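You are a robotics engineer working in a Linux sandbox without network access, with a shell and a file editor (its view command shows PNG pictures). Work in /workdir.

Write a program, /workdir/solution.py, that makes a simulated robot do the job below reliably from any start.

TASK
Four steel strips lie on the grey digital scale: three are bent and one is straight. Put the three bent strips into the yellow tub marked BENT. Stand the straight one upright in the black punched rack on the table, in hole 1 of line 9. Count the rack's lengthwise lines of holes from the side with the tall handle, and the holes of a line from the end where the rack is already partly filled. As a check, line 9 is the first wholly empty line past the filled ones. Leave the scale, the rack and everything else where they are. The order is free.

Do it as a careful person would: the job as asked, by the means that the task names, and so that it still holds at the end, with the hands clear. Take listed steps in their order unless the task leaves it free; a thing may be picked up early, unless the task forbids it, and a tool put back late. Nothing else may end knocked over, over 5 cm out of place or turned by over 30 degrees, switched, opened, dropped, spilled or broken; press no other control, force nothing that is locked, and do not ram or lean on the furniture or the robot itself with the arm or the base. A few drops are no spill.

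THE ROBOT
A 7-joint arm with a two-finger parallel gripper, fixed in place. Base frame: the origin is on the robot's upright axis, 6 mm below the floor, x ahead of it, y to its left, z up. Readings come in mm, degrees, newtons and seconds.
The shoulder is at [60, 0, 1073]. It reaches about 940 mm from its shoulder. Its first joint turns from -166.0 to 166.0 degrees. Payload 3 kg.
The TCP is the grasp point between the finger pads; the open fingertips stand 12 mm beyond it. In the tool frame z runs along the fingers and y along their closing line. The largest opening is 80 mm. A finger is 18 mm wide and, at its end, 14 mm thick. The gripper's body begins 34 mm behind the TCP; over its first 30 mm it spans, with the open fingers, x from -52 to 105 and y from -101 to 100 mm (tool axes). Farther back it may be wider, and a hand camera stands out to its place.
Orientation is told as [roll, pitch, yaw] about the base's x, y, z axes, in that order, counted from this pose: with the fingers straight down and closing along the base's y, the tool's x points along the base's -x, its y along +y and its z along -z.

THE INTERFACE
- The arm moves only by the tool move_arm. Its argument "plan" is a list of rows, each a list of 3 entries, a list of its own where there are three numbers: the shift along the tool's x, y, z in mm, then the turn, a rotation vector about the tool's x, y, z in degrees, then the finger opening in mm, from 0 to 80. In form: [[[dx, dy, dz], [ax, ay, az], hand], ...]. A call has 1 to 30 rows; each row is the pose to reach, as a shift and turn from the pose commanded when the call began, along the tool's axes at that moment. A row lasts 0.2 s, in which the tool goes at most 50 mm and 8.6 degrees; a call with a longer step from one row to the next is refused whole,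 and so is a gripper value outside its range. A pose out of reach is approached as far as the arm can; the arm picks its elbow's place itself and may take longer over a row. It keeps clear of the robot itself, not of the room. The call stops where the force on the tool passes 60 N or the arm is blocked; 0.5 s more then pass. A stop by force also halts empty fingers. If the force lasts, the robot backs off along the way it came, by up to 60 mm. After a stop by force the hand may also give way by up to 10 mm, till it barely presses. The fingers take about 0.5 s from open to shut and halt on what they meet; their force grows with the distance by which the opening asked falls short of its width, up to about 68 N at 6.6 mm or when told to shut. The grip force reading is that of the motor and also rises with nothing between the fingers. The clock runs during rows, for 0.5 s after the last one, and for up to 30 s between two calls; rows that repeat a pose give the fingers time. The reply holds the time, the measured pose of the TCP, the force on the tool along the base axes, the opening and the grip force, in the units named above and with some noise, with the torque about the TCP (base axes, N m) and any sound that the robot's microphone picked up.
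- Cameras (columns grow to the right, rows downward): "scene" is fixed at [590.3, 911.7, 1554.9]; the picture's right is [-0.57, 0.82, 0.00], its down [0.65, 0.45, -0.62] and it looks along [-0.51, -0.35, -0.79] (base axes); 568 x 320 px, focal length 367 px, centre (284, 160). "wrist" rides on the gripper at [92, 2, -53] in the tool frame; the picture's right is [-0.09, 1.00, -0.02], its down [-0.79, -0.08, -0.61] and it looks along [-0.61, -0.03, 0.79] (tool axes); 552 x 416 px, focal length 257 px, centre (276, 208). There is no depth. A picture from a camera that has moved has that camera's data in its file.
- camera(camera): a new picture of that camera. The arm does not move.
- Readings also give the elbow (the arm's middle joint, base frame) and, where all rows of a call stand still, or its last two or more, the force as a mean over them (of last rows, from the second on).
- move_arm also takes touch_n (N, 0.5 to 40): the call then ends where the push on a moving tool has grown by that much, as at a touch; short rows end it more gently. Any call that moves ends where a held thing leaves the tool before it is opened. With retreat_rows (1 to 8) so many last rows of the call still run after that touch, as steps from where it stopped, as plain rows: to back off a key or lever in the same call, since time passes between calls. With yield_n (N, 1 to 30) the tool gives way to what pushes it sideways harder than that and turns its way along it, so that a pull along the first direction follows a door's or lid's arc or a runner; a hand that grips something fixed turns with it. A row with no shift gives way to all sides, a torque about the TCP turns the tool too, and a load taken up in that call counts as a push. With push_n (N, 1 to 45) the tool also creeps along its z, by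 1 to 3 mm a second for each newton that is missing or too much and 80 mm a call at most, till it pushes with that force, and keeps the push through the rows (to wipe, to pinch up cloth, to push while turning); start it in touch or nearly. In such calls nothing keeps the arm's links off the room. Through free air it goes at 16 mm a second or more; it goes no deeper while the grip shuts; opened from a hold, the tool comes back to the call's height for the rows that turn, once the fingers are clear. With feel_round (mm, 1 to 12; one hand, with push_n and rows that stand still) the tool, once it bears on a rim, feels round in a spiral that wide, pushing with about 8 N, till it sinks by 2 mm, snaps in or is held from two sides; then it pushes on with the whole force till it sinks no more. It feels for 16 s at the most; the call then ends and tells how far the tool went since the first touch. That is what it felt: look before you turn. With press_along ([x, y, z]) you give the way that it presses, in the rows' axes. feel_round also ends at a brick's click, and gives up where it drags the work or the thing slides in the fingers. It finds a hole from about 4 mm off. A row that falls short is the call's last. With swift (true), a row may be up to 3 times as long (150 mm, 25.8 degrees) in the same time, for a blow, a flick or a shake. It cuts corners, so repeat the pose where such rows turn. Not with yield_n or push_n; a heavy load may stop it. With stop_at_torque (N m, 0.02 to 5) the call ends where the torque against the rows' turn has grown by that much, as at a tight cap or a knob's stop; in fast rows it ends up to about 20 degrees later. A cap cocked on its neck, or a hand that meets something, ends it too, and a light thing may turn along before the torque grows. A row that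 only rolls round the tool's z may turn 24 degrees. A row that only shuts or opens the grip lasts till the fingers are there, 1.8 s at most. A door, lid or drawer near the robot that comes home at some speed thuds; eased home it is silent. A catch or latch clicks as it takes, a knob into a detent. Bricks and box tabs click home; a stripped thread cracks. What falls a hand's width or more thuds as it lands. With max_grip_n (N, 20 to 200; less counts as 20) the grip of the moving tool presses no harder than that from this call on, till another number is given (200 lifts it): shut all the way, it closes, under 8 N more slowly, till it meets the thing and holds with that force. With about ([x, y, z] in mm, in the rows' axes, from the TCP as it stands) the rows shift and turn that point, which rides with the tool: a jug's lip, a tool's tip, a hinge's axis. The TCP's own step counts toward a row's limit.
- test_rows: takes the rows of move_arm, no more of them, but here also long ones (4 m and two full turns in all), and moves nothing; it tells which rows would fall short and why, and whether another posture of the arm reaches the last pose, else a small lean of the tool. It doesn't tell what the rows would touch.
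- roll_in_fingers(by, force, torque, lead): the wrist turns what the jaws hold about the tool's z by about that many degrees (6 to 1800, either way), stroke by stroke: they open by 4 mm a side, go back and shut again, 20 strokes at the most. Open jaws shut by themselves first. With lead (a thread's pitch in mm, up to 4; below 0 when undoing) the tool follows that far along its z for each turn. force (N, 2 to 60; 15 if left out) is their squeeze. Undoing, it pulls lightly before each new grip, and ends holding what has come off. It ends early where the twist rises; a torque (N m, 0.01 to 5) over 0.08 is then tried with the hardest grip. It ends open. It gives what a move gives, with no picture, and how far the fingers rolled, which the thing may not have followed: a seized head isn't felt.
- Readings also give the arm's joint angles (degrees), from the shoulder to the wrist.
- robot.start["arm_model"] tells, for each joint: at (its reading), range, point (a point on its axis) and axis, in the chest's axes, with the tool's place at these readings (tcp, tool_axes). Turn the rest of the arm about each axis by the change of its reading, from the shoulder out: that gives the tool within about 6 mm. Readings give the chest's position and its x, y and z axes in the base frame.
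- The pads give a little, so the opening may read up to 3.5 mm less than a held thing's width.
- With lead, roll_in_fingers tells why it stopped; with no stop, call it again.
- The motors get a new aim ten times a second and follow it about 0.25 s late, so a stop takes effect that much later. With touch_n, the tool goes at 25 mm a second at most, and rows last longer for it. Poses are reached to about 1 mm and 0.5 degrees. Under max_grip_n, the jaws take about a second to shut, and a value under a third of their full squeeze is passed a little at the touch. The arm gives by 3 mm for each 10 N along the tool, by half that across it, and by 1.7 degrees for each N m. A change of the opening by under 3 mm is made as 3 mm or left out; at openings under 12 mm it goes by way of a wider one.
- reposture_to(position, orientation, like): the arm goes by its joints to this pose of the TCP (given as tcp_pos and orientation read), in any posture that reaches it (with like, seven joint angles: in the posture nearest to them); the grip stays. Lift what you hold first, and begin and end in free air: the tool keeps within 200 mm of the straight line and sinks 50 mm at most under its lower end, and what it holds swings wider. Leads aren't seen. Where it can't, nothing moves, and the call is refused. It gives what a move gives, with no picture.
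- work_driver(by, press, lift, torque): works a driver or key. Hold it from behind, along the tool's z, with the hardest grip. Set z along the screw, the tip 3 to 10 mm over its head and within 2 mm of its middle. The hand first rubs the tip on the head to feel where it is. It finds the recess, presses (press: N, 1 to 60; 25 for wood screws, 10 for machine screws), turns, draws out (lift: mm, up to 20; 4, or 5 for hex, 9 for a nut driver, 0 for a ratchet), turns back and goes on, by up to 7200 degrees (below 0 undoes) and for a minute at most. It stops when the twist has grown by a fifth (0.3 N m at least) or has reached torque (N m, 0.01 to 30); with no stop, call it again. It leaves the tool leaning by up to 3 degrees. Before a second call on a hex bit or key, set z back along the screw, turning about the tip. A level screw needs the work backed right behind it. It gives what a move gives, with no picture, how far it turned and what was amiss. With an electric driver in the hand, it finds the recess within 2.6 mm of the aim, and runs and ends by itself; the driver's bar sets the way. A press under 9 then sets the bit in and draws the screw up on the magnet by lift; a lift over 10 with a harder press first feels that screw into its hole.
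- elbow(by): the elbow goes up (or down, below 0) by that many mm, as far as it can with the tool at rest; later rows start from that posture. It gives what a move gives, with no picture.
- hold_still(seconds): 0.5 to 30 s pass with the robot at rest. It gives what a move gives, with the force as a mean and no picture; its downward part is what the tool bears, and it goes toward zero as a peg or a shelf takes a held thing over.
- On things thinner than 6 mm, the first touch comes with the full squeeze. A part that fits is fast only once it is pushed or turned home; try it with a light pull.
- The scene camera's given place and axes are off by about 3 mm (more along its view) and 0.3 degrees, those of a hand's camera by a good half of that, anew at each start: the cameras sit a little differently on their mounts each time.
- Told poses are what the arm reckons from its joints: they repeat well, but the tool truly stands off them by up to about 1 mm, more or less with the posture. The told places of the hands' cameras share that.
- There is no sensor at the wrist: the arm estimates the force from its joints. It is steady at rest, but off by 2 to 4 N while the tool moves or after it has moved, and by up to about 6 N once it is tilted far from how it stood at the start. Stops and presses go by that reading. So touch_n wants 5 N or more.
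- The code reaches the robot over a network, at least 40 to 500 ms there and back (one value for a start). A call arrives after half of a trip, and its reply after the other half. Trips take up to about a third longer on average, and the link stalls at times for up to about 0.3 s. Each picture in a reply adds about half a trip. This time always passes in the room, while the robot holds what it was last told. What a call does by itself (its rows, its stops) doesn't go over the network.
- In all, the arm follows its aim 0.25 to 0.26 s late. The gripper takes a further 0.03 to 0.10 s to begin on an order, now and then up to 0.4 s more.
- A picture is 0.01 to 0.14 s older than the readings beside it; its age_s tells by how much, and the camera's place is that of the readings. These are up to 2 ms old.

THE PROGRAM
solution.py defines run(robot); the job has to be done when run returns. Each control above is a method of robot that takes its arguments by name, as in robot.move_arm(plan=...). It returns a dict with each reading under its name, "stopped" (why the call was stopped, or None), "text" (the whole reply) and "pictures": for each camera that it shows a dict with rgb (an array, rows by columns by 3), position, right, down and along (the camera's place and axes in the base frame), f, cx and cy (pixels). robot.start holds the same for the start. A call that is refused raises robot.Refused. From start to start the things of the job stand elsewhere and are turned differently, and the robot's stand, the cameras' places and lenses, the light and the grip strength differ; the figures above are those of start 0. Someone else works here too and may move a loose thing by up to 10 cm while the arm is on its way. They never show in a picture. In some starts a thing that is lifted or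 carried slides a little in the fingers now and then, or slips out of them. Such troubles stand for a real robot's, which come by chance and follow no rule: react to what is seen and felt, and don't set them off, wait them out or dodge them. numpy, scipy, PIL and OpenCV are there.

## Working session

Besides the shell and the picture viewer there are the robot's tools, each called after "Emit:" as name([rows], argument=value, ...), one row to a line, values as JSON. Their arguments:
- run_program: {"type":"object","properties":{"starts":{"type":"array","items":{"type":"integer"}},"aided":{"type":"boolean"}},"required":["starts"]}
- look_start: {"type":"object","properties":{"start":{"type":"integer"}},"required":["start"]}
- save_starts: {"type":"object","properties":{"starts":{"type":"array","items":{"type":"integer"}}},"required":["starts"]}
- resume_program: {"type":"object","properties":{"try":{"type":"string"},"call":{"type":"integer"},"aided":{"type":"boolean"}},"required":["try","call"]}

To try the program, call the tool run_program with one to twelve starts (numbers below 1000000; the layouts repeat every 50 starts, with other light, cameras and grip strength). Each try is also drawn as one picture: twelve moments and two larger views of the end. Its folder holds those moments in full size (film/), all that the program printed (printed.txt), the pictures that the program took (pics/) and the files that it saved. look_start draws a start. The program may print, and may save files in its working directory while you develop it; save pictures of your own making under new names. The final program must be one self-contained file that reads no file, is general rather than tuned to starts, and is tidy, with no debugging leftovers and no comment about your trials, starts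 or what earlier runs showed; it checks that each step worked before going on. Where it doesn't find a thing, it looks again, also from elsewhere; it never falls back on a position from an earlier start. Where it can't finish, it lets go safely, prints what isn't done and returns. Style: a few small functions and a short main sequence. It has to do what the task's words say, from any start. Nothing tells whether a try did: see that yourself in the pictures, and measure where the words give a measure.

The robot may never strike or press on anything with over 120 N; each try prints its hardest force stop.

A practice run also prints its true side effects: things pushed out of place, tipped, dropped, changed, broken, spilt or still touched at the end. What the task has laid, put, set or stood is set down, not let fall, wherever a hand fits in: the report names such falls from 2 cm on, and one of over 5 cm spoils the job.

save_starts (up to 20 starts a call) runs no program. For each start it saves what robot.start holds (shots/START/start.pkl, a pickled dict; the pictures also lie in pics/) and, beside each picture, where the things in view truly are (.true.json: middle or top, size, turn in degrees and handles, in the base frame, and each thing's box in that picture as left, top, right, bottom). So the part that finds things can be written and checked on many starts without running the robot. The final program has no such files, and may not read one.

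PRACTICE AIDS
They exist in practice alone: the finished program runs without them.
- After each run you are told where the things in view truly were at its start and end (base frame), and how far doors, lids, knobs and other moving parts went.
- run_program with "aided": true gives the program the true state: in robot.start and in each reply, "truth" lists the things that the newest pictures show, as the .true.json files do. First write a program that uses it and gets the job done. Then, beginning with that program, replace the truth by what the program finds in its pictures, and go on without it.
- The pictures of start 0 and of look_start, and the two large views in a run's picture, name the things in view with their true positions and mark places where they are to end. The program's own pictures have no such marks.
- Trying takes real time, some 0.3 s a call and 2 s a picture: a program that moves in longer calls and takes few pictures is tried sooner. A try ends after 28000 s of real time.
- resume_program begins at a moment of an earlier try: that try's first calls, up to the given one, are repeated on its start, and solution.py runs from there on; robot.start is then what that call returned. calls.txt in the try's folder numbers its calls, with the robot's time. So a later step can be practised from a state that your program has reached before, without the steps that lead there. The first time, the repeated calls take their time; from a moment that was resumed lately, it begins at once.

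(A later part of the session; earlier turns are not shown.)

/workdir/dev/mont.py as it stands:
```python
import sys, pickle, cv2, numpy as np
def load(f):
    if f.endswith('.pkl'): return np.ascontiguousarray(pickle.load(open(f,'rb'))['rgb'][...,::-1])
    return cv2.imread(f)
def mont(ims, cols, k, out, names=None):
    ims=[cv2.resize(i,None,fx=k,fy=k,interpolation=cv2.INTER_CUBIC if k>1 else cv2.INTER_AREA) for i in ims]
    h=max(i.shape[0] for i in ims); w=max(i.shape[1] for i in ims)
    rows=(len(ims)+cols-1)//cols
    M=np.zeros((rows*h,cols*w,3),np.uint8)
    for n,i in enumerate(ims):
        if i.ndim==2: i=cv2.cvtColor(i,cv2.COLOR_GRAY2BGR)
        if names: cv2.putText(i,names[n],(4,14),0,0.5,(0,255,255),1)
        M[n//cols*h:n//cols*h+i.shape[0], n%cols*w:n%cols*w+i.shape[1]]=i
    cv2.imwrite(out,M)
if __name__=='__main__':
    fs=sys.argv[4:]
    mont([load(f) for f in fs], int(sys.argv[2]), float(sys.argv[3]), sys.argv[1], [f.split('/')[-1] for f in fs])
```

View /workdir/tmp/a.png

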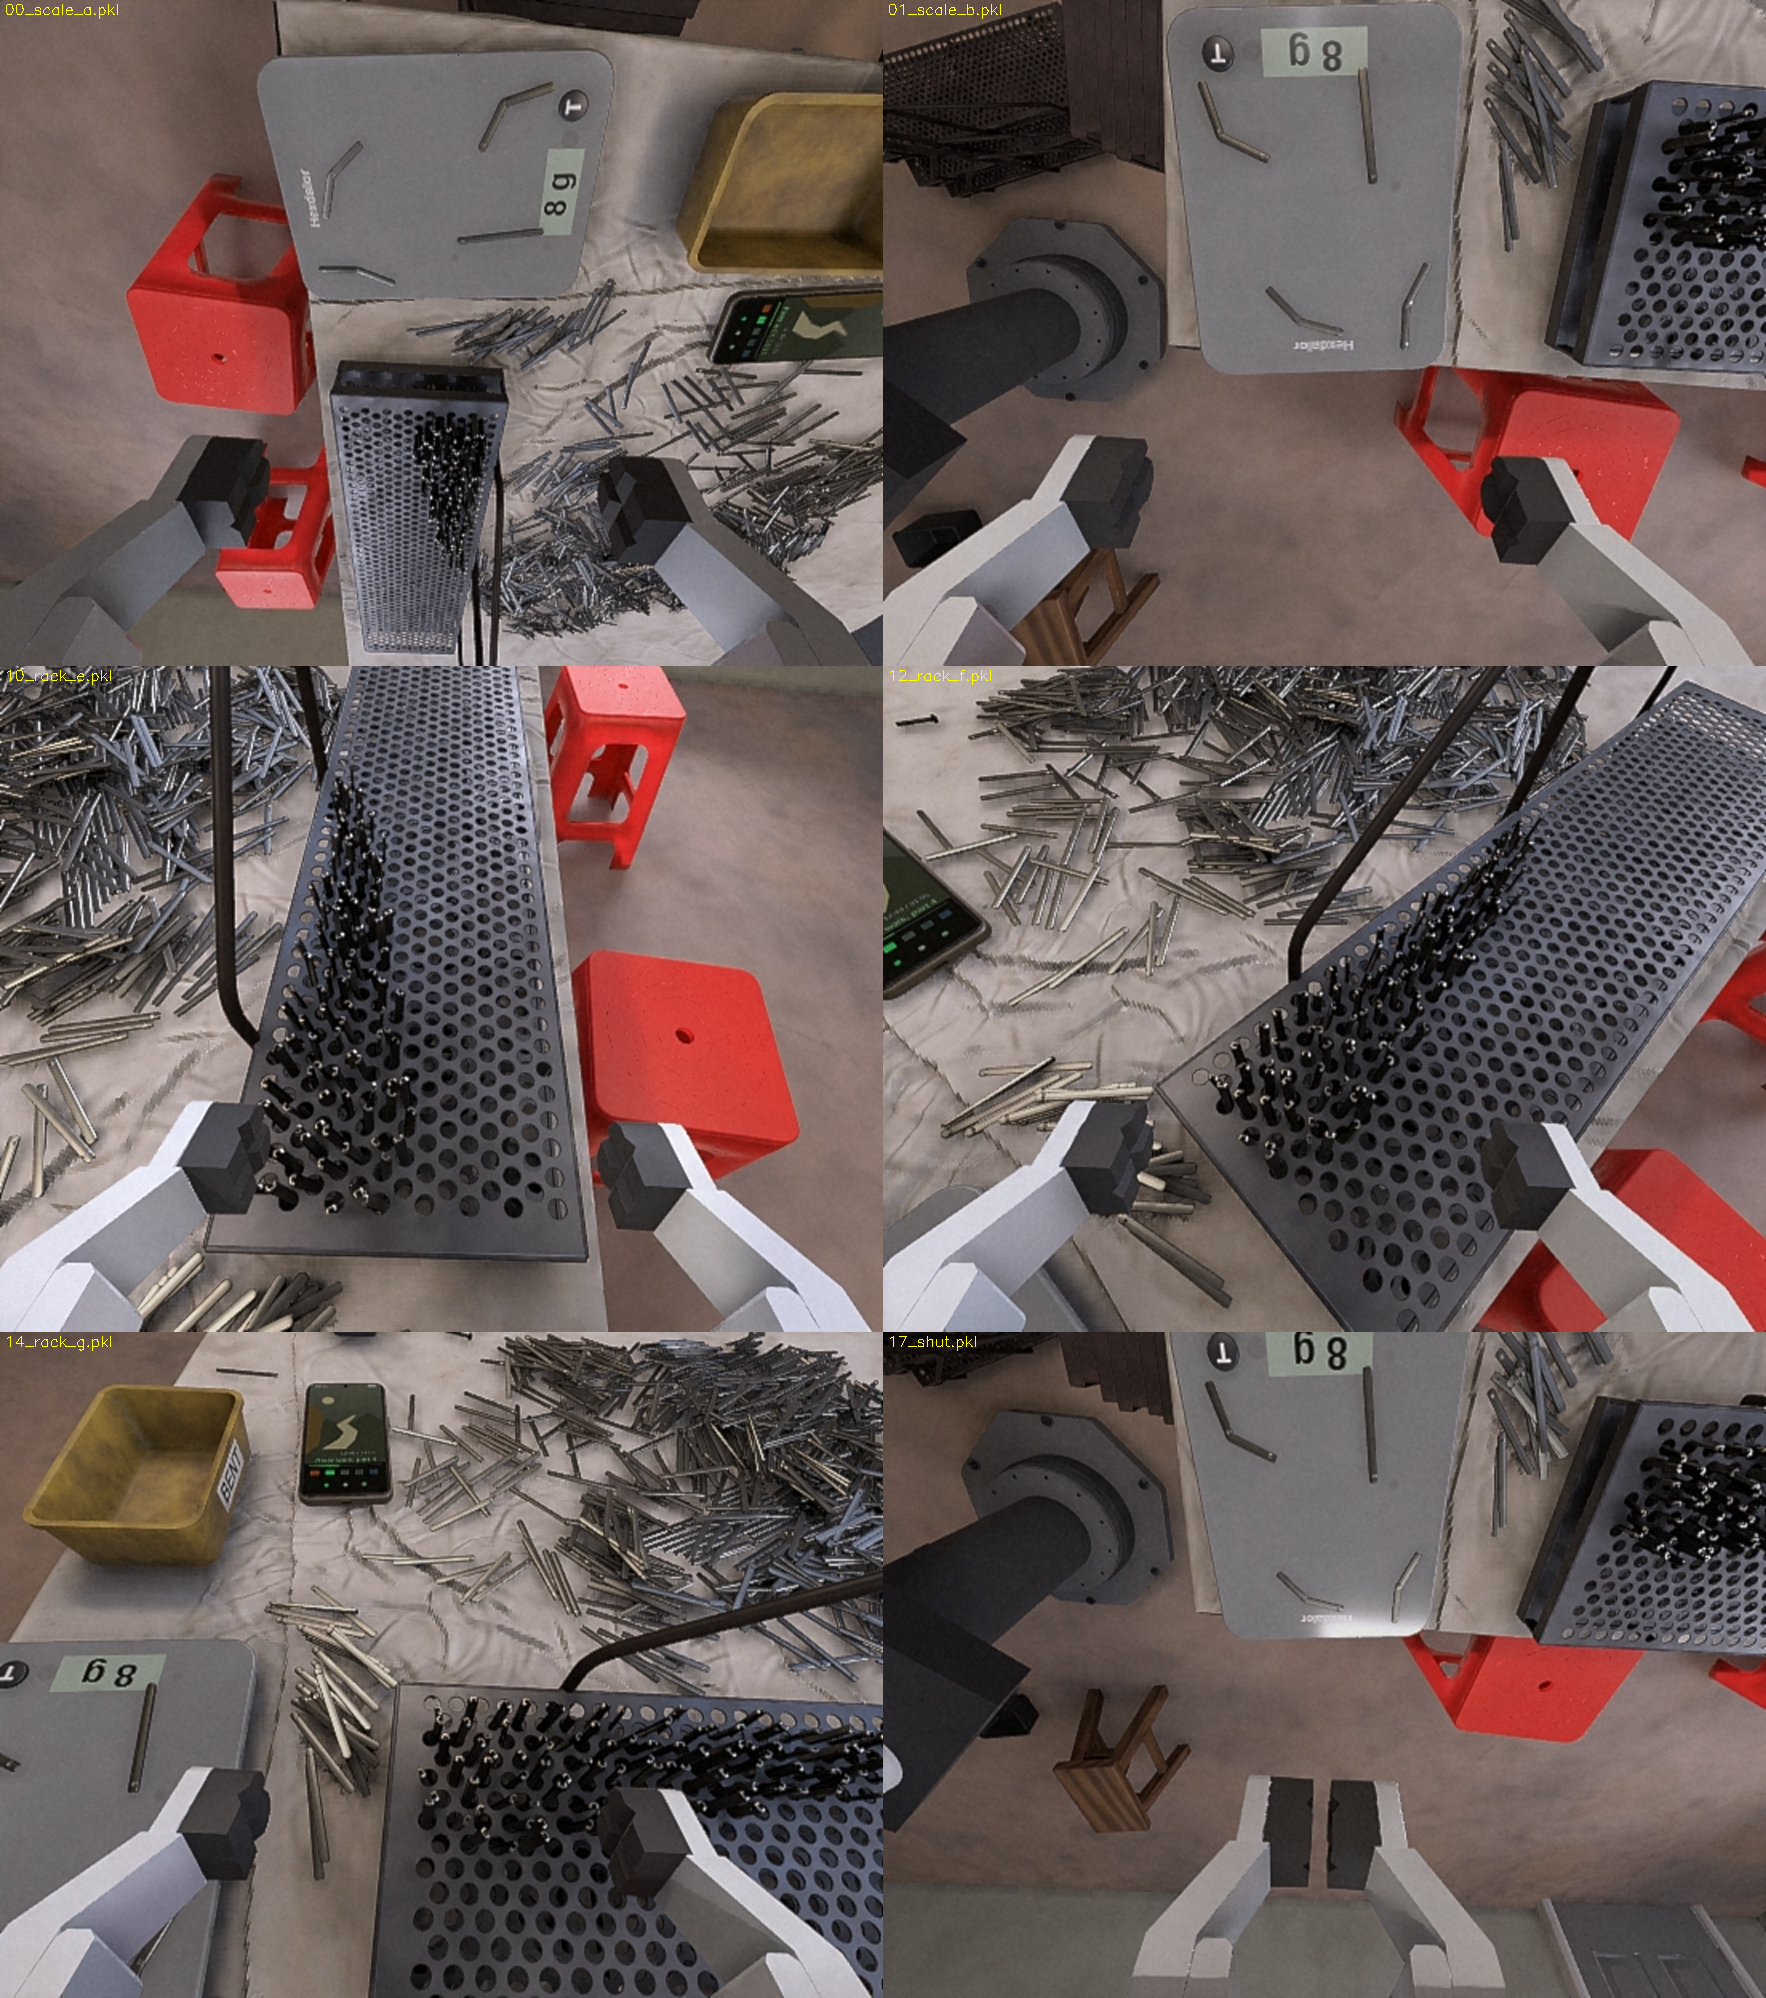

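View /workdir/tmp/b.png

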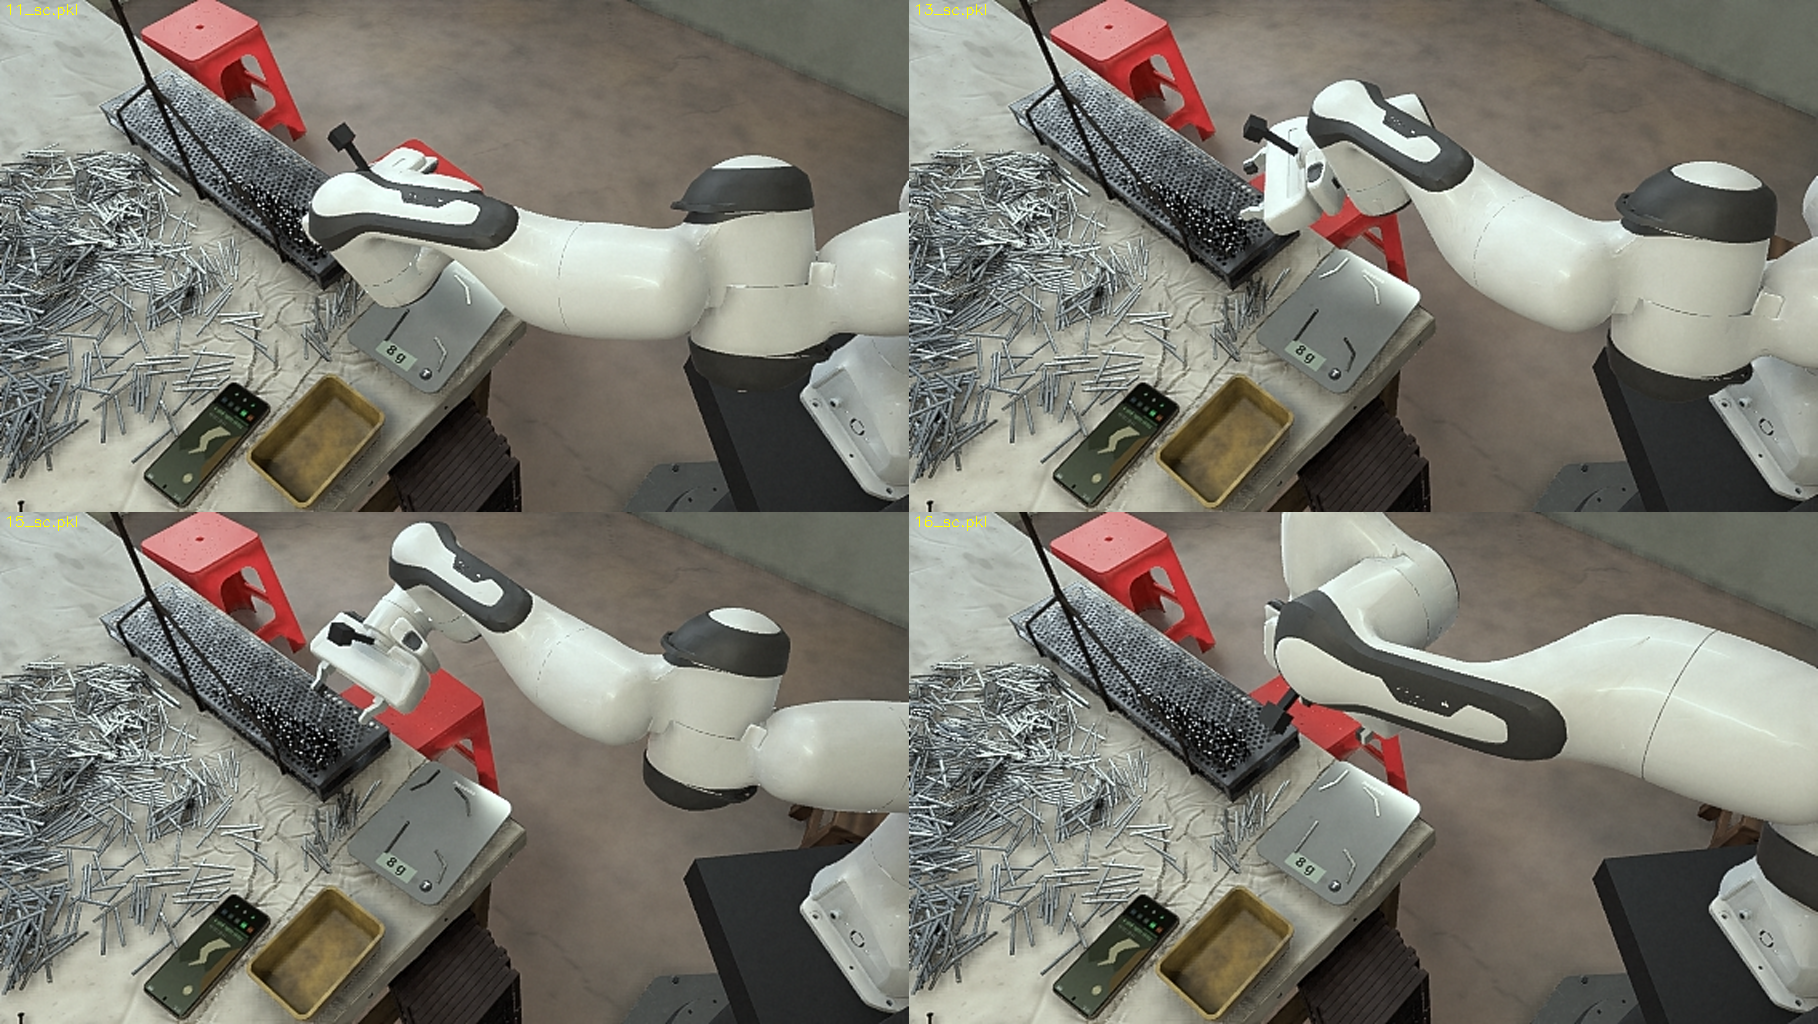

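View /workdir/runs/006_start50/film.png

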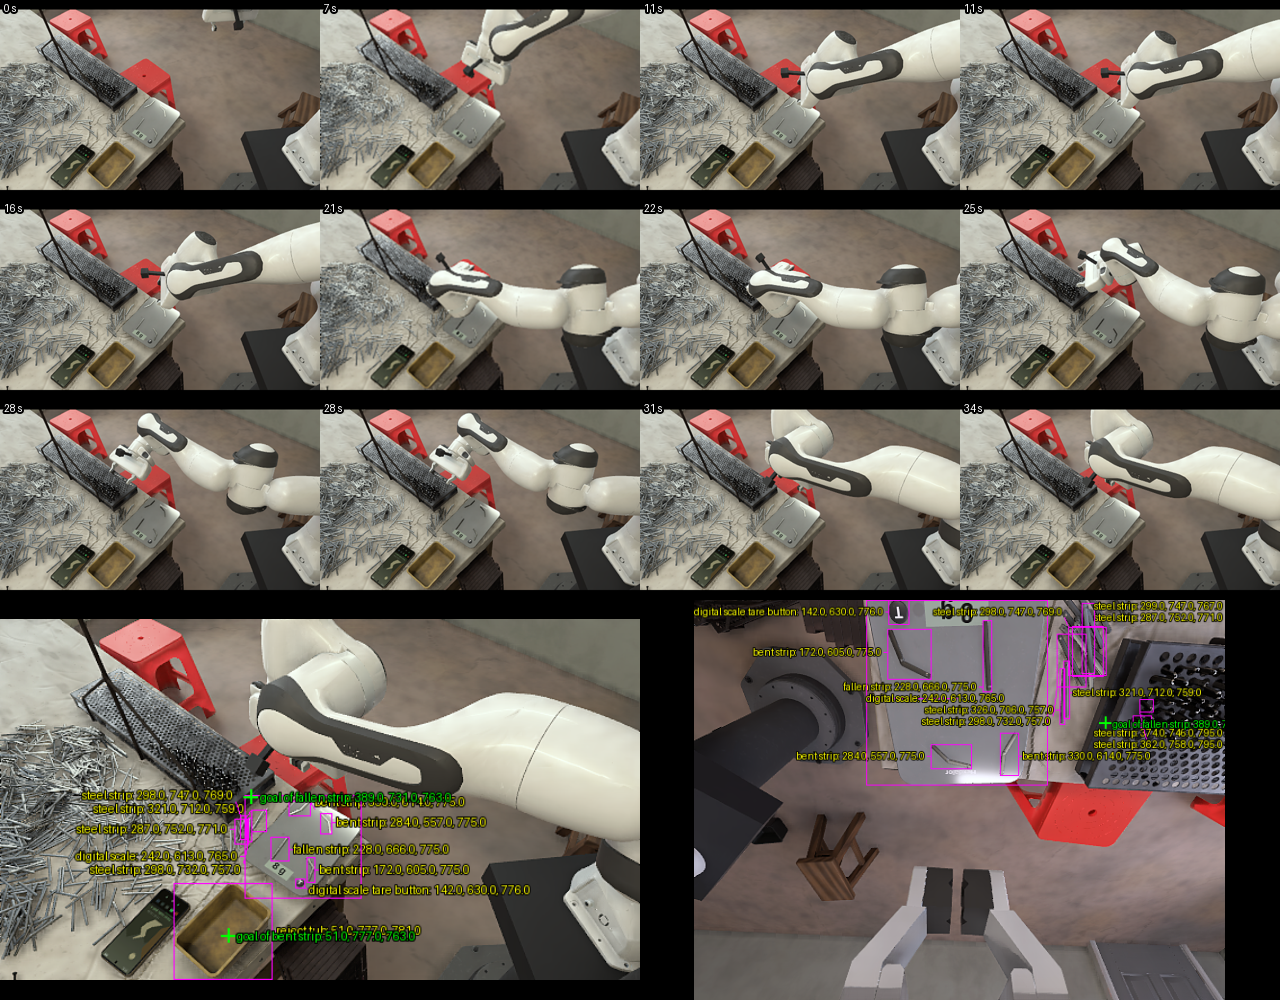

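```bash
cd /workdir && cat > dev/vis.py <<'EOF'
import numpy as np, cv2, pickle, sys
sys.path.insert(0,'/workdir/dev')
from mont import mont
def hdir(a):
    a = np.radians(a); return np.array([np.cos(a), np.sin(a), 0.])
def project(pic, P):
    d = np.asarray(P, float) - pic['position']
    z = d @ pic['along']
    return np.stack([pic['cx'] + pic['f']*(d @ pic['right'])/z, pic['cy'] + pic['f']*(d @ pic['down'])/z], -1)
def rect(pic, O, yaw, ur, vr, res, off=0.5):
    u = np.arange(ur[0], ur[1], res); v = np.arange(vr[1], vr[0], -res)
    P = np.asarray(O, float) + u[None,:,None]*hdir(yaw) + v[:,None,None]*hdir(yaw+90)
    m = (project(pic, P)-off).astype(np.float32)
    return cv2.remap(np.ascontiguousarray(pic['rgb'][...,::-1]), m[...,0], m[...,1], cv2.INTER_CUBIC)
def L(f): return pickle.load(open(f,'rb'))
EOF
python3 - <<'EOF'
import sys; sys.path.insert(0,'dev')
from vis import *
D='runs/006_start50/'
ps=[L(D+f) for f in ['10_rack_e.pkl','12_rack_f.pkl','14_rack_g.pkl','01_scale_b.pkl']]
for z in range(790,815,1):
    g=[cv2.cvtColor(rect(p,[389,731,z],43,(-10,30),(-40,0),0.5),cv2.COLOR_BGR2GRAY).astype(float) for p in ps]
    g=[a-cv2.GaussianBlur(a,(0,0),8) for a in g]
    print(z,[round(np.corrcoef(g[i].ravel(),g[3].ravel())[0,1],2) for i in range(3)], round(np.corrcoef(g[0].ravel(),g[2].ravel())[0,1],2))
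for t in ps[0]['truth']:
    c=np.array(t.get('centre',t.get('top')))-[389,731,763]
    print(t['name'],round(c@hdir(43),1),round(c@hdir(133),1),c[2],t.get('size'),t.get('yaw'),t.get('tilt'),t.get('foot_top_z'))
EOF
```

```text
790 [np.float64(-0.08), np.float64(0.09), np.float64(0.33)] 0.03
791 [np.float64(-0.05), np.float64(0.15), np.float64(0.43)] 0.02
792 [np.float64(0.01), np.float64(0.21), np.float64(0.48)] 0.0
793 [np.float64(0.07), np.float64(0.27), np.float64(0.44)] -0.01
794 [np.float64(0.14), np.float64(0.31), np.float64(0.35)] -0.03
795 [np.float64(0.24), np.float64(0.33), np.float64(0.25)] -0.05
796 [np.float64(0.36), np.float64(0.3), np.float64(0.13)] -0.06
797 [np.float64(0.49), np.float64(0.24), np.float64(0.01)] -0.08
798 [np.float64(0.57), np.float64(0.17), np.float64(-0.11)] -0.09
799 [np.float64(0.58), np.float64(0.09), np.float64(-0.22)] -0.1
800 [np.float64(0.51), np.float64(-0.01), np.float64(-0.29)] -0.11
801 [np.float64(0.39), np.float64(-0.11), np.float64(-0.31)] -0.12
802 [np.float64(0.26), np.float64(-0.21), np.float64(-0.31)] -0.13
803 [np.float64(0.13), np.float64(-0.26), np.float64(-0.28)] -0.14
804 [np.float64(-0.02), np.float64(-0.29), np.float64(-0.21)] -0.15
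805 [np.float64(-0.16), np.float64(-0.31), np.float64(-0.11)] -0.16
806 [np.float64(-0.25), np.float64(-0.3), np.float64(-0.0)] -0.17
807 [np.float64(-0.3), np.float64(-0.25), np.float64(0.1)] -0.18
808 [np.float64(-0.3), np.float64(-0.17), np.float64(0.19)] -0.19
809 [np.float64(-0.29), np.float64(-0.08), np.float64(0.25)] -0.2
810 [np.float64(-0.24), np.float64(0.01), np.float64(0.27)] -0.21
811 [np.float64(-0.15), np.float64(0.1), np.float64(0.25)] -0.21
812 [np.float64(-0.01), np.float64(0.16), np.float64(0.18)] -0.22
813 [np.float64(0.15), np.float64(0.19), np.float64(0.11)] -0.23
814 [np.float64(0.3), np.float64(0.2), np.float64(0.05)] -0.23
fallen strip -162.1 62.3 12.0 [64.0, 5.0, 2.0] -36.0 0 [774.0, 776.0]
next free hole in row nine 0.0 0.0 0.0 [8.0, 8.0] 43.0 None None
bent strip -122.9 -45.3 12.0 [61.0, 12.0, 2.0] -55.0 0 [774.0, 776.0]
reject tub -215.8 264.2 18.0 [150.0, 105.0, 50.0] 136.0 0 [756.0, 806.0]
bent strip -244.6 55.8 12.0 [58.0, 18.0, 2.0] -2.0 0 [774.0, 776.0]
bent strip -195.5 -55.6 12.0 [61.0, 14.0, 2.0] 15.0 0 [774.0, 776.0]
steel strip -0.7 21.2 32.0 [64.0, 5.0, 2.0] -47.0 85 [763.0, 827.0]
steel strip 19.4 10.6 32.0 [64.0, 5.0, 2.0] -104.0 84 [763.0, 827.0]
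steel strip 14.2 18.2 32.0 [64.0, 5.0, 2.0] 11.0 86 [763.0, 827.0]
steel strip 4.7 28.5 32.0 [64.0, 5.0, 2.0] -103.0 84 [763.0, 827.0]
steel strip 24.1 19.9 32.0 [64.0, 5.0, 2.0] -169.0 96 [763.0, 827.0]
steel strip 32.9 8.9 32.0 [64.0, 5.0, 2.0] 11.0 94 [763.0, 827.0]
steel strip 18.8 30.4 32.0 [64.0, 5.0, 2.0] -47.0 85 [763.0, 827.0]
steel strip -1.3 38.2 32.0 [64.0, 5.0, 2.0] -102.0 84 [763.0, 827.0]
steel strip 12.0 40.7 32.0 [64.0, 5.0, 2.0] 133.0 94 [763.0, 827.0]
steel strip 33.0 28.0 32.0 [64.0, 5.0, 2.0] 11.0 85 [763.0, 827.0]
```

```bash
cd /workdir && python3 - <<'EOF'
import sys; sys.path.insert(0,'dev')
from vis import *
D='runs/006_start50/'
ps=[L(D+f) for f in ['10_rack_e.pkl','12_rack_f.pkl','14_rack_g.pkl','01_scale_b.pkl']]
ims=[]
for p in ps:
    im=rect(p,[389,731,796],43,(-40,160),(-90,110),0.25)
    im=(255*(im/255.)**0.6).astype(np.uint8)
    cv2.drawMarker(im,(160,440),(0,255,0),0,12)
    for t in ps[0]['truth']:
        if t['name']=='steel strip':
            c=np.array(t['centre'])-[389,731,763]
            cv2.drawMarker(im,(int(160+4*c@hdir(43)),int(440-4*c@hdir(133))),(0,0,255),0,8)
    ims.append(im)
mont(ims,2,1,'tmp/a.png')
EOF
```

```text
(no output)
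```

View /workdir/tmp/a.png

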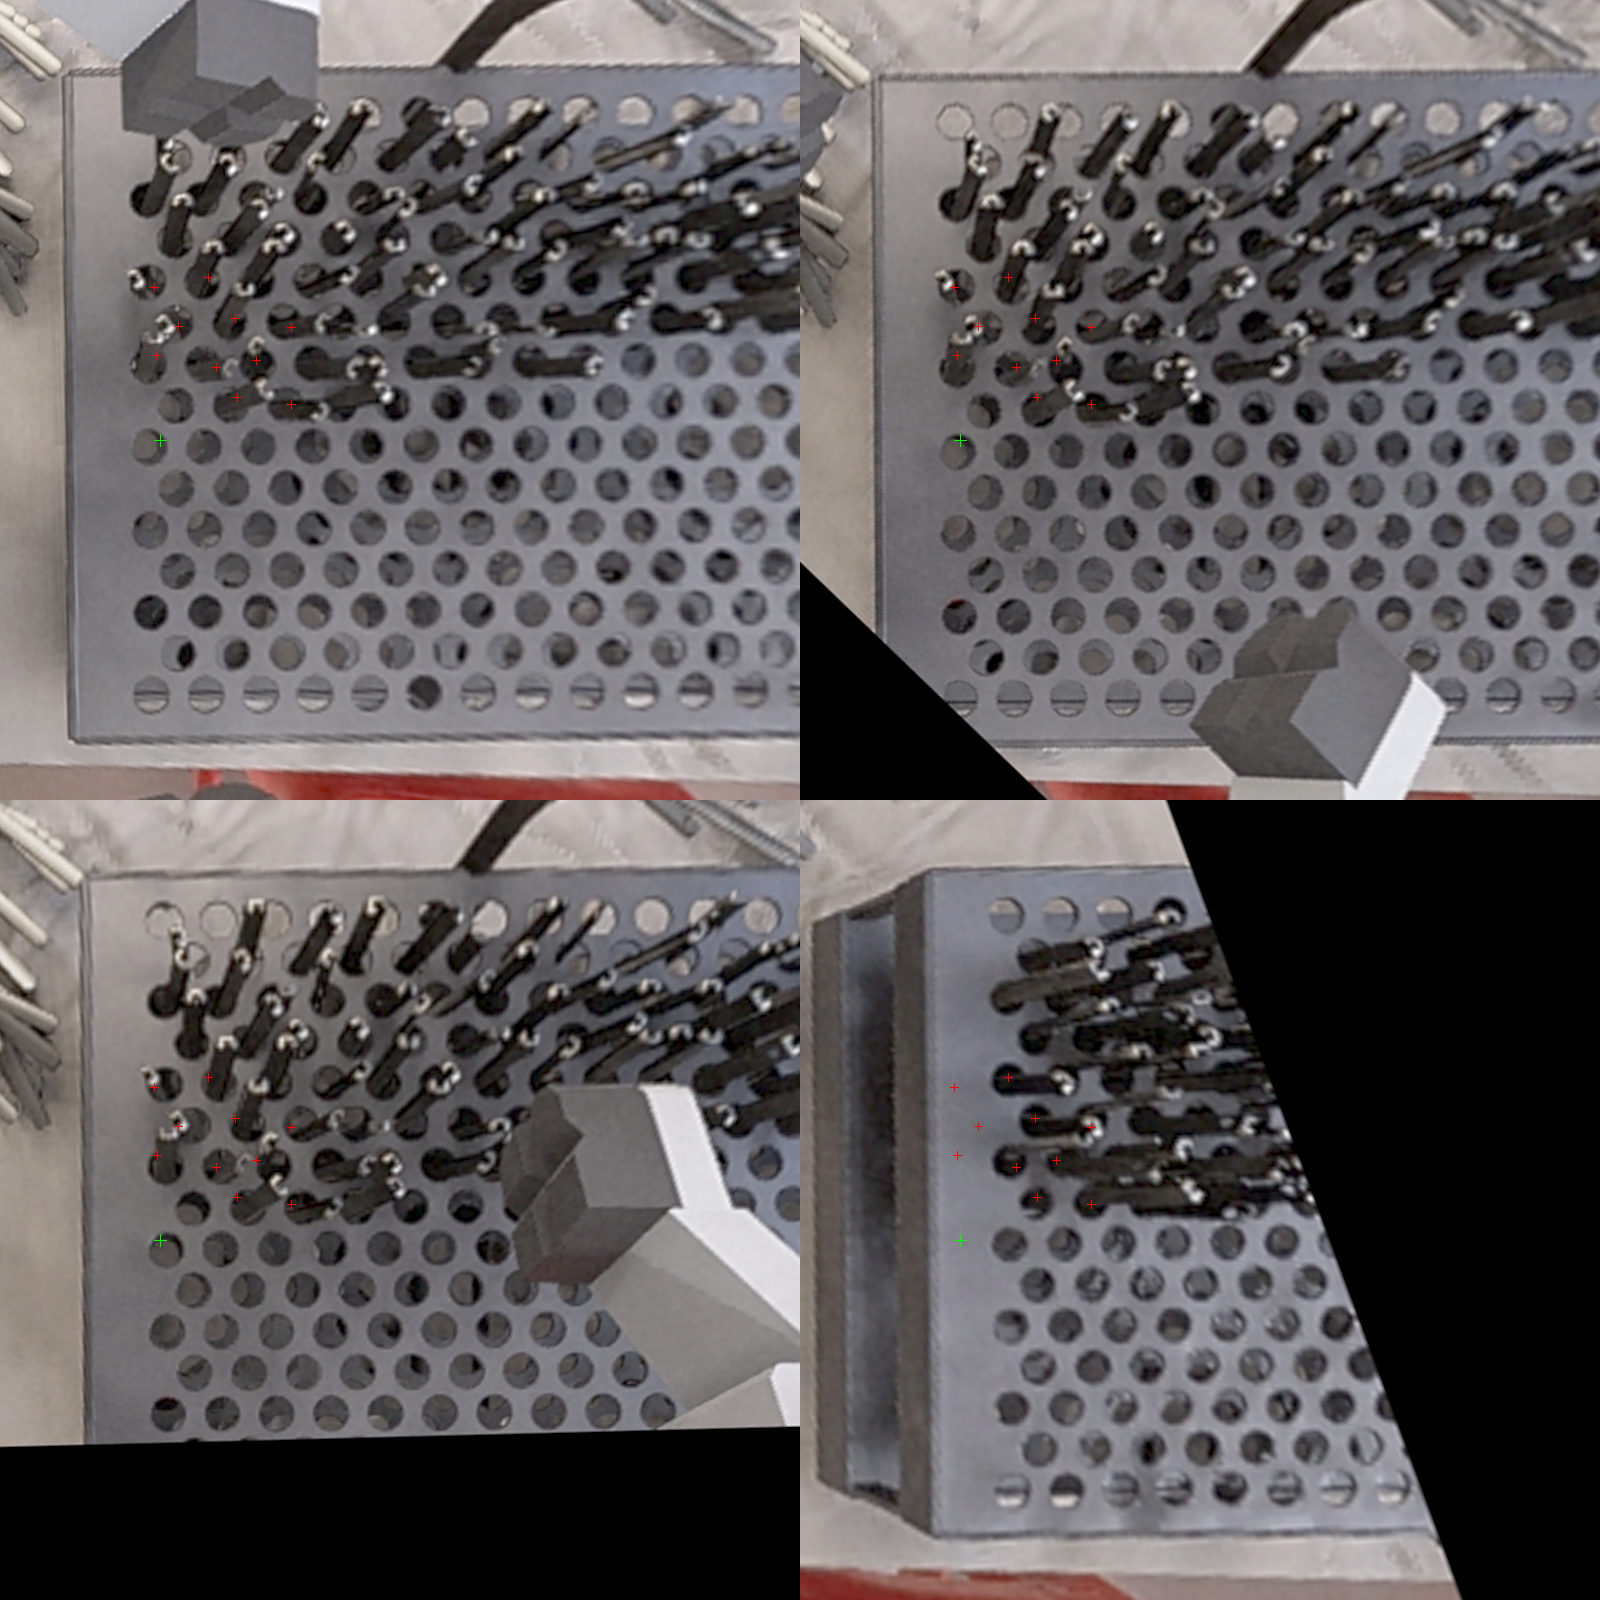

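```bash
cd /workdir && python3 - <<'EOF'
import sys; sys.path.insert(0,'dev')
from vis import *
from scipy.spatial.transform import Rotation as Rot
R0=np.diag([-1.,1,-1])
ims=[]
def crop(pic,p,R):
    c=project(pic,p-R[:,2]*50); x0,y0=int(c[0]-70),int(c[1]-60)
    im=cv2.copyMakeBorder(np.ascontiguousarray(pic['rgb'][...,::-1]),100,100,100,100,cv2.BORDER_CONSTANT)[y0+100:y0+220,x0+100:x0+240]
    im=cv2.resize(im,None,fx=4,fy=4,interpolation=cv2.INTER_CUBIC)
    for q,col in (((0,0,0),(0,255,0)),((-52,0,-34),(0,0,255)),((-52,0,-64),(0,0,255)),((105,0,-34),(255,0,0)),((105,0,-64),(255,0,0))):
        u=(project(pic,p+R@q)-[x0,y0])*4
        cv2.drawMarker(im,(int(u[0]),int(u[1])),col,0,8)
    return im
for s in (0,4,37,47,68,100,18,27,77):
    d=L(f'shots/{s}/start.pkl')
    ims.append(crop(d['pictures']['scene'],np.array(d['tcp_pos']),R0))
for f in ('11','13','15'):
    p=L(f'runs/006_start50/{f}_sc.pkl'); ims.append(crop(p,p['tcp'],p['R']))
mont(ims,3,1,'tmp/a.png')
D='runs/006_start50/'
ps=[L(D+f) for f in ['10_rack_e.pkl','12_rack_f.pkl','14_rack_g.pkl','01_scale_b.pkl']]
for z in range(808,826,1):
    g=[cv2.cvtColor(rect(p,[389,731,z],43,(-10,30),(-40,0),0.5),cv2.COLOR_BGR2GRAY).astype(float) for p in ps]
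    g=[a-cv2.GaussianBlur(a,(0,0),8) for a in g]
    print(z,[round(float(np.corrcoef(g[i].ravel(),g[3].ravel())[0,1]),2) for i in range(3)], round(np.corrcoef(g[0].ravel(),g[2].ravel())[0,1],2))
EOF
```

```text
808 [-0.3, -0.17, 0.19] -0.19
809 [-0.29, -0.08, 0.25] -0.2
810 [-0.24, 0.01, 0.27] -0.21
811 [-0.15, 0.1, 0.25] -0.21
812 [-0.01, 0.16, 0.18] -0.22
813 [0.15, 0.19, 0.11] -0.23
814 [0.3, 0.2, 0.05] -0.23
815 [0.46, 0.18, -0.01] -0.23
816 [0.58, 0.15, -0.09] -0.24
817 [0.64, 0.11, -0.18] -0.25
818 [0.59, 0.06, -0.27] -0.25
819 [0.46, -0.02, -0.32] -0.26
820 [0.3, -0.11, -0.3] -0.27
821 [0.15, -0.21, -0.21] -0.28
822 [-0.01, -0.29, -0.11] -0.29
823 [-0.15, -0.32, -0.04] -0.3
824 [-0.25, -0.28, 0.01] -0.31
825 [-0.3, -0.2, 0.02] -0.32
```

View /workdir/tmp/a.png

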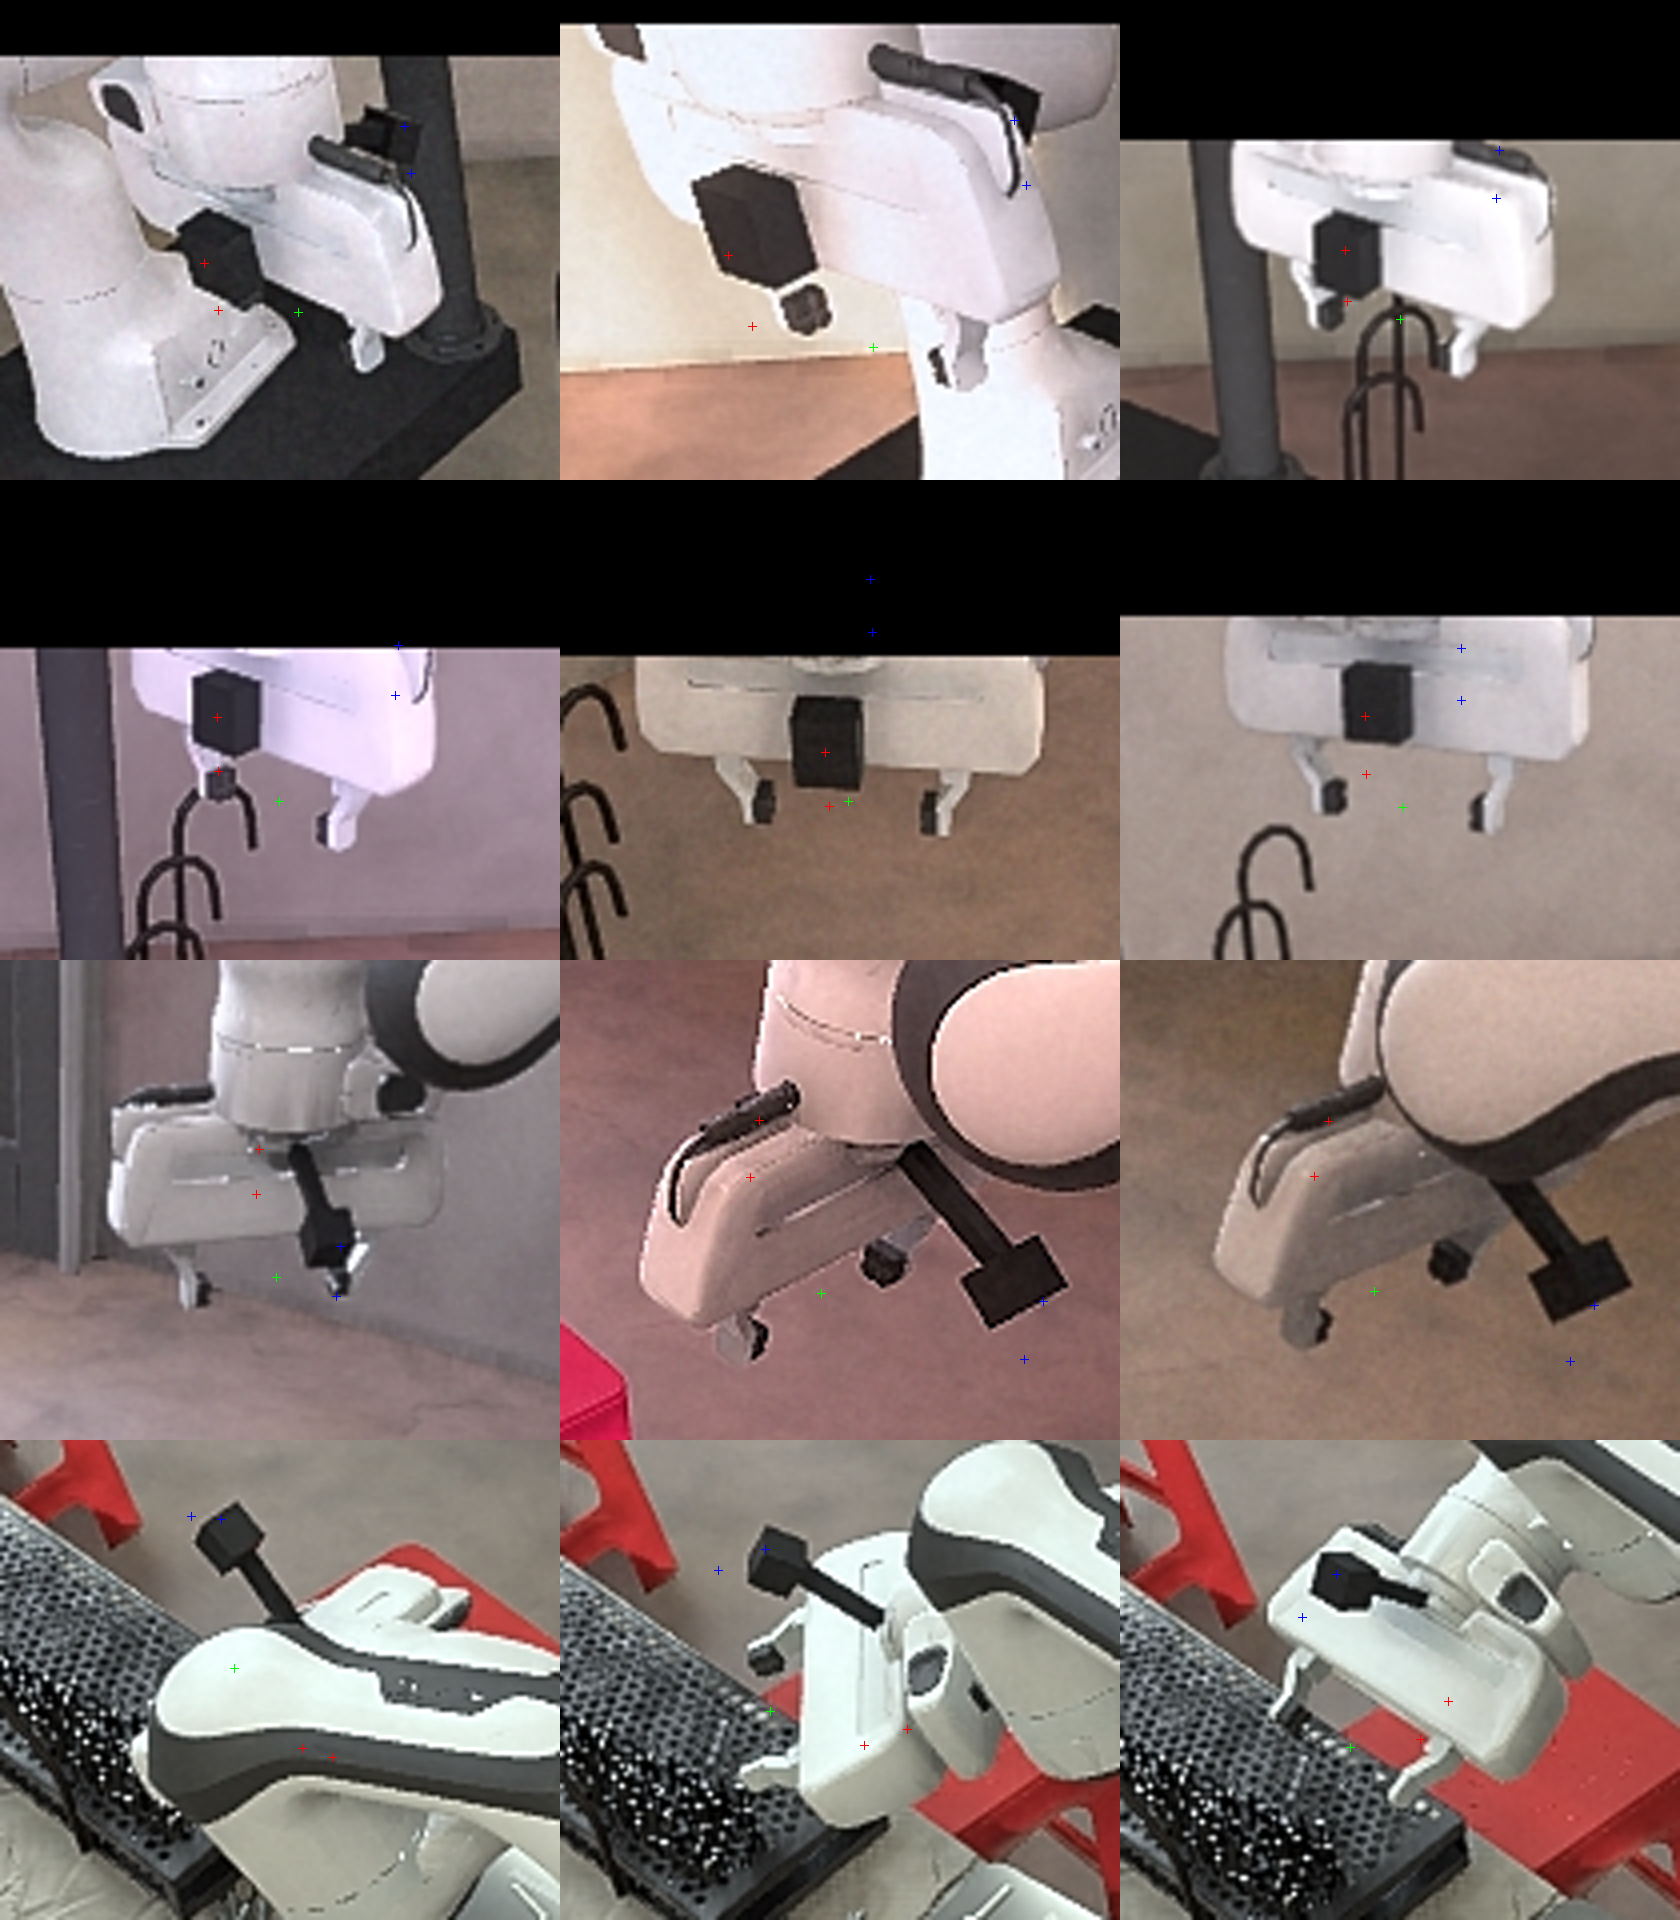

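```bash
cd /workdir && cat > dev/lat0.py <<'EOF'
import sys; sys.path.insert(0,'dev')
from vis import *
from scipy import ndimage as ni, optimize as op
from scipy.spatial.transform import Rotation as Rot
D='runs/006_start50/'
ps=[L(D+f) for f in ['10_rack_e.pkl','12_rack_f.pkl','14_rack_g.pkl','01_scale_b.pkl']]
def rings(g,r):
    g=cv2.GaussianBlur(np.log(g+10),(0,0),1.0)
    gy,gx=np.gradient(g); c=gx+1j*gy; m=np.abs(c)
    e=c*c/(m*m+ (2*np.median(m))**2)
    n=int(r+5); y,x=np.mgrid[-n:n+1,-n:n+1]; d=np.hypot(x,y)
    k=np.exp(-(d-r)**2/2/1.2**2); k/=k.sum(); k=k*np.exp(2j*np.arctan2(y,x))
    return cv2.filter2D(e.real,-1,k.real)+cv2.filter2D(e.imag,-1,k.imag)
first=[(148,447),(157,451),(165,450),(209,443)]
obs=[];ims=[]
for p,f0 in zip(ps,first):
    im=rect(p,[389,731,796],43,(-40,160),(-90,110),0.25)
    r=rings(im.mean(2),16.5)
    pk=np.argwhere((r==ni.maximum_filter(r,25))&(r>0.3))[:,::-1].astype(float)
    A=np.array([[54.8,0,f0[0]],[0,41.3,f0[1]]])
    for rad in (100,200,400,800):
        ij=np.linalg.solve(A[:,:2],(pk-A[:,2]).T).T
        j=np.round(ij[:,1]); i=np.round(ij[:,0]-(j%2)/2)+(j%2)/2
        X=np.c_[i,j,np.ones(len(i))]
        ok=(np.linalg.norm(X@A.T-pk,axis=1)<(8 if rad<300 else 4))&(np.linalg.norm(pk-f0,axis=1)<rad)
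        A=np.linalg.lstsq(X[ok],pk[ok],rcond=None)[0].T
    print(ok.sum(),np.round(A/4,2),np.std(X[ok]@A.T-pk[ok])/4)
    W=np.array([389,731,796])+(pk[ok,0:1]/4-40)*hdir(43)+(110-pk[ok,1:2]/4)*hdir(133)
    obs.append((X[ok,:2],project(p,W)))
    im=(255*(im/255.)**0.6).astype(np.uint8)
    for q,o in zip(pk,ok): cv2.circle(im,(int(q[0]),int(q[1])),16,(0,255,0) if o else (0,0,255),1)
    ims.append(im)
mont(ims,2,1,'tmp/a.png')
def res(x,pri):
    out=[]
    for p,(ij,uv) in zip(ps,obs):
        W=x[:3]+ij[:,:1]*x[4]*hdir(x[3])-ij[:,1:]*x[5]*hdir(x[3]+90)
        q=dict(p); q['position']=p['position']+p['R']@x[6:9]
        M=Rot.from_rotvec(p['R']@x[9:12],degrees=True).as_matrix()
        for k in('right','down','along'): q[k]=M@p[k]
        q['f']=p['f']*(1+x[12])
        u=project(q,W); c=np.array([p['cx'],p['cy']]); d=(u-c)/p['f']
        u=c+(u-c)*(1+x[13]*(d**2).sum(1,keepdims=True))
        out.append((u-uv).ravel())
    return np.concatenate(out+[x[6:]*pri])
for pri in ([1e3]*6+[1e5]*2,[.5]*3+[5]*3+[1e5]*2,[.5]*3+[5]*3+[1]*2,[.05]*3+[.5]*3+[1]*2):
    s=op.least_squares(res,np.r_[389,731,805,43,13,10,np.zeros(8)],args=(np.array(pri),))
    print(np.round(s.x,3),np.std(s.fun))
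EOF
python3 dev/lat0.py
```

```text
157 [[ 1.3600e+01  1.0000e-01  3.7300e+01]
 [-1.0000e-01  1.0310e+01  1.1166e+02]] 0.29029041609354095
148 [[ 1.3590e+01  8.0000e-02  3.9450e+01]
 [-1.1000e-01  1.0310e+01  1.1294e+02]] 0.27882707111204813
108 [[ 1.3600e+01  8.0000e-02  4.1510e+01]
 [-1.0000e-01  1.0310e+01  1.1236e+02]] 0.31667637028393536
67 [[ 1.3570e+01  1.4000e-01  5.2490e+01]
 [-9.0000e-02  1.0250e+01  1.1093e+02]] 0.28274099336514075
[ 3.89649e+02  7.28624e+02  8.13032e+02  4.32480e+01  1.25290e+01
  9.52100e+00  0.00000e+00 -0.00000e+00  1.00000e-03  1.00000e-03
  3.00000e-03  2.00000e-03  0.00000e+00  0.00000e+00] 1.811465875603577
[ 3.88805e+02  7.30926e+02  8.06683e+02  4.34310e+01  1.27780e+01
  9.68600e+00 -9.80000e-01 -1.08300e+00  3.55000e+00  2.80000e-02
  7.10000e-02  1.16000e-01  0.00000e+00 -0.00000e+00] 0.3595451283585664
[ 3.88834e+02  7.30921e+02  8.06568e+02  4.34290e+01  1.27810e+01
  9.69100e+00 -4.56000e-01 -1.20200e+00  2.53600e+00  6.00000e-03
  1.10000e-01  9.70000e-02  6.00000e-03 -1.00000e-03] 0.3554956032256962
[ 3.88832e+02  7.30934e+02  8.05430e+02  4.36040e+01  1.28150e+01
  9.71700e+00 -1.70800e+00 -9.70000e-01  3.84900e+00  2.02000e-01
  8.70000e-02  5.20000e-02  0.00000e+00 -3.00000e-03] 0.35069084859745586
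```

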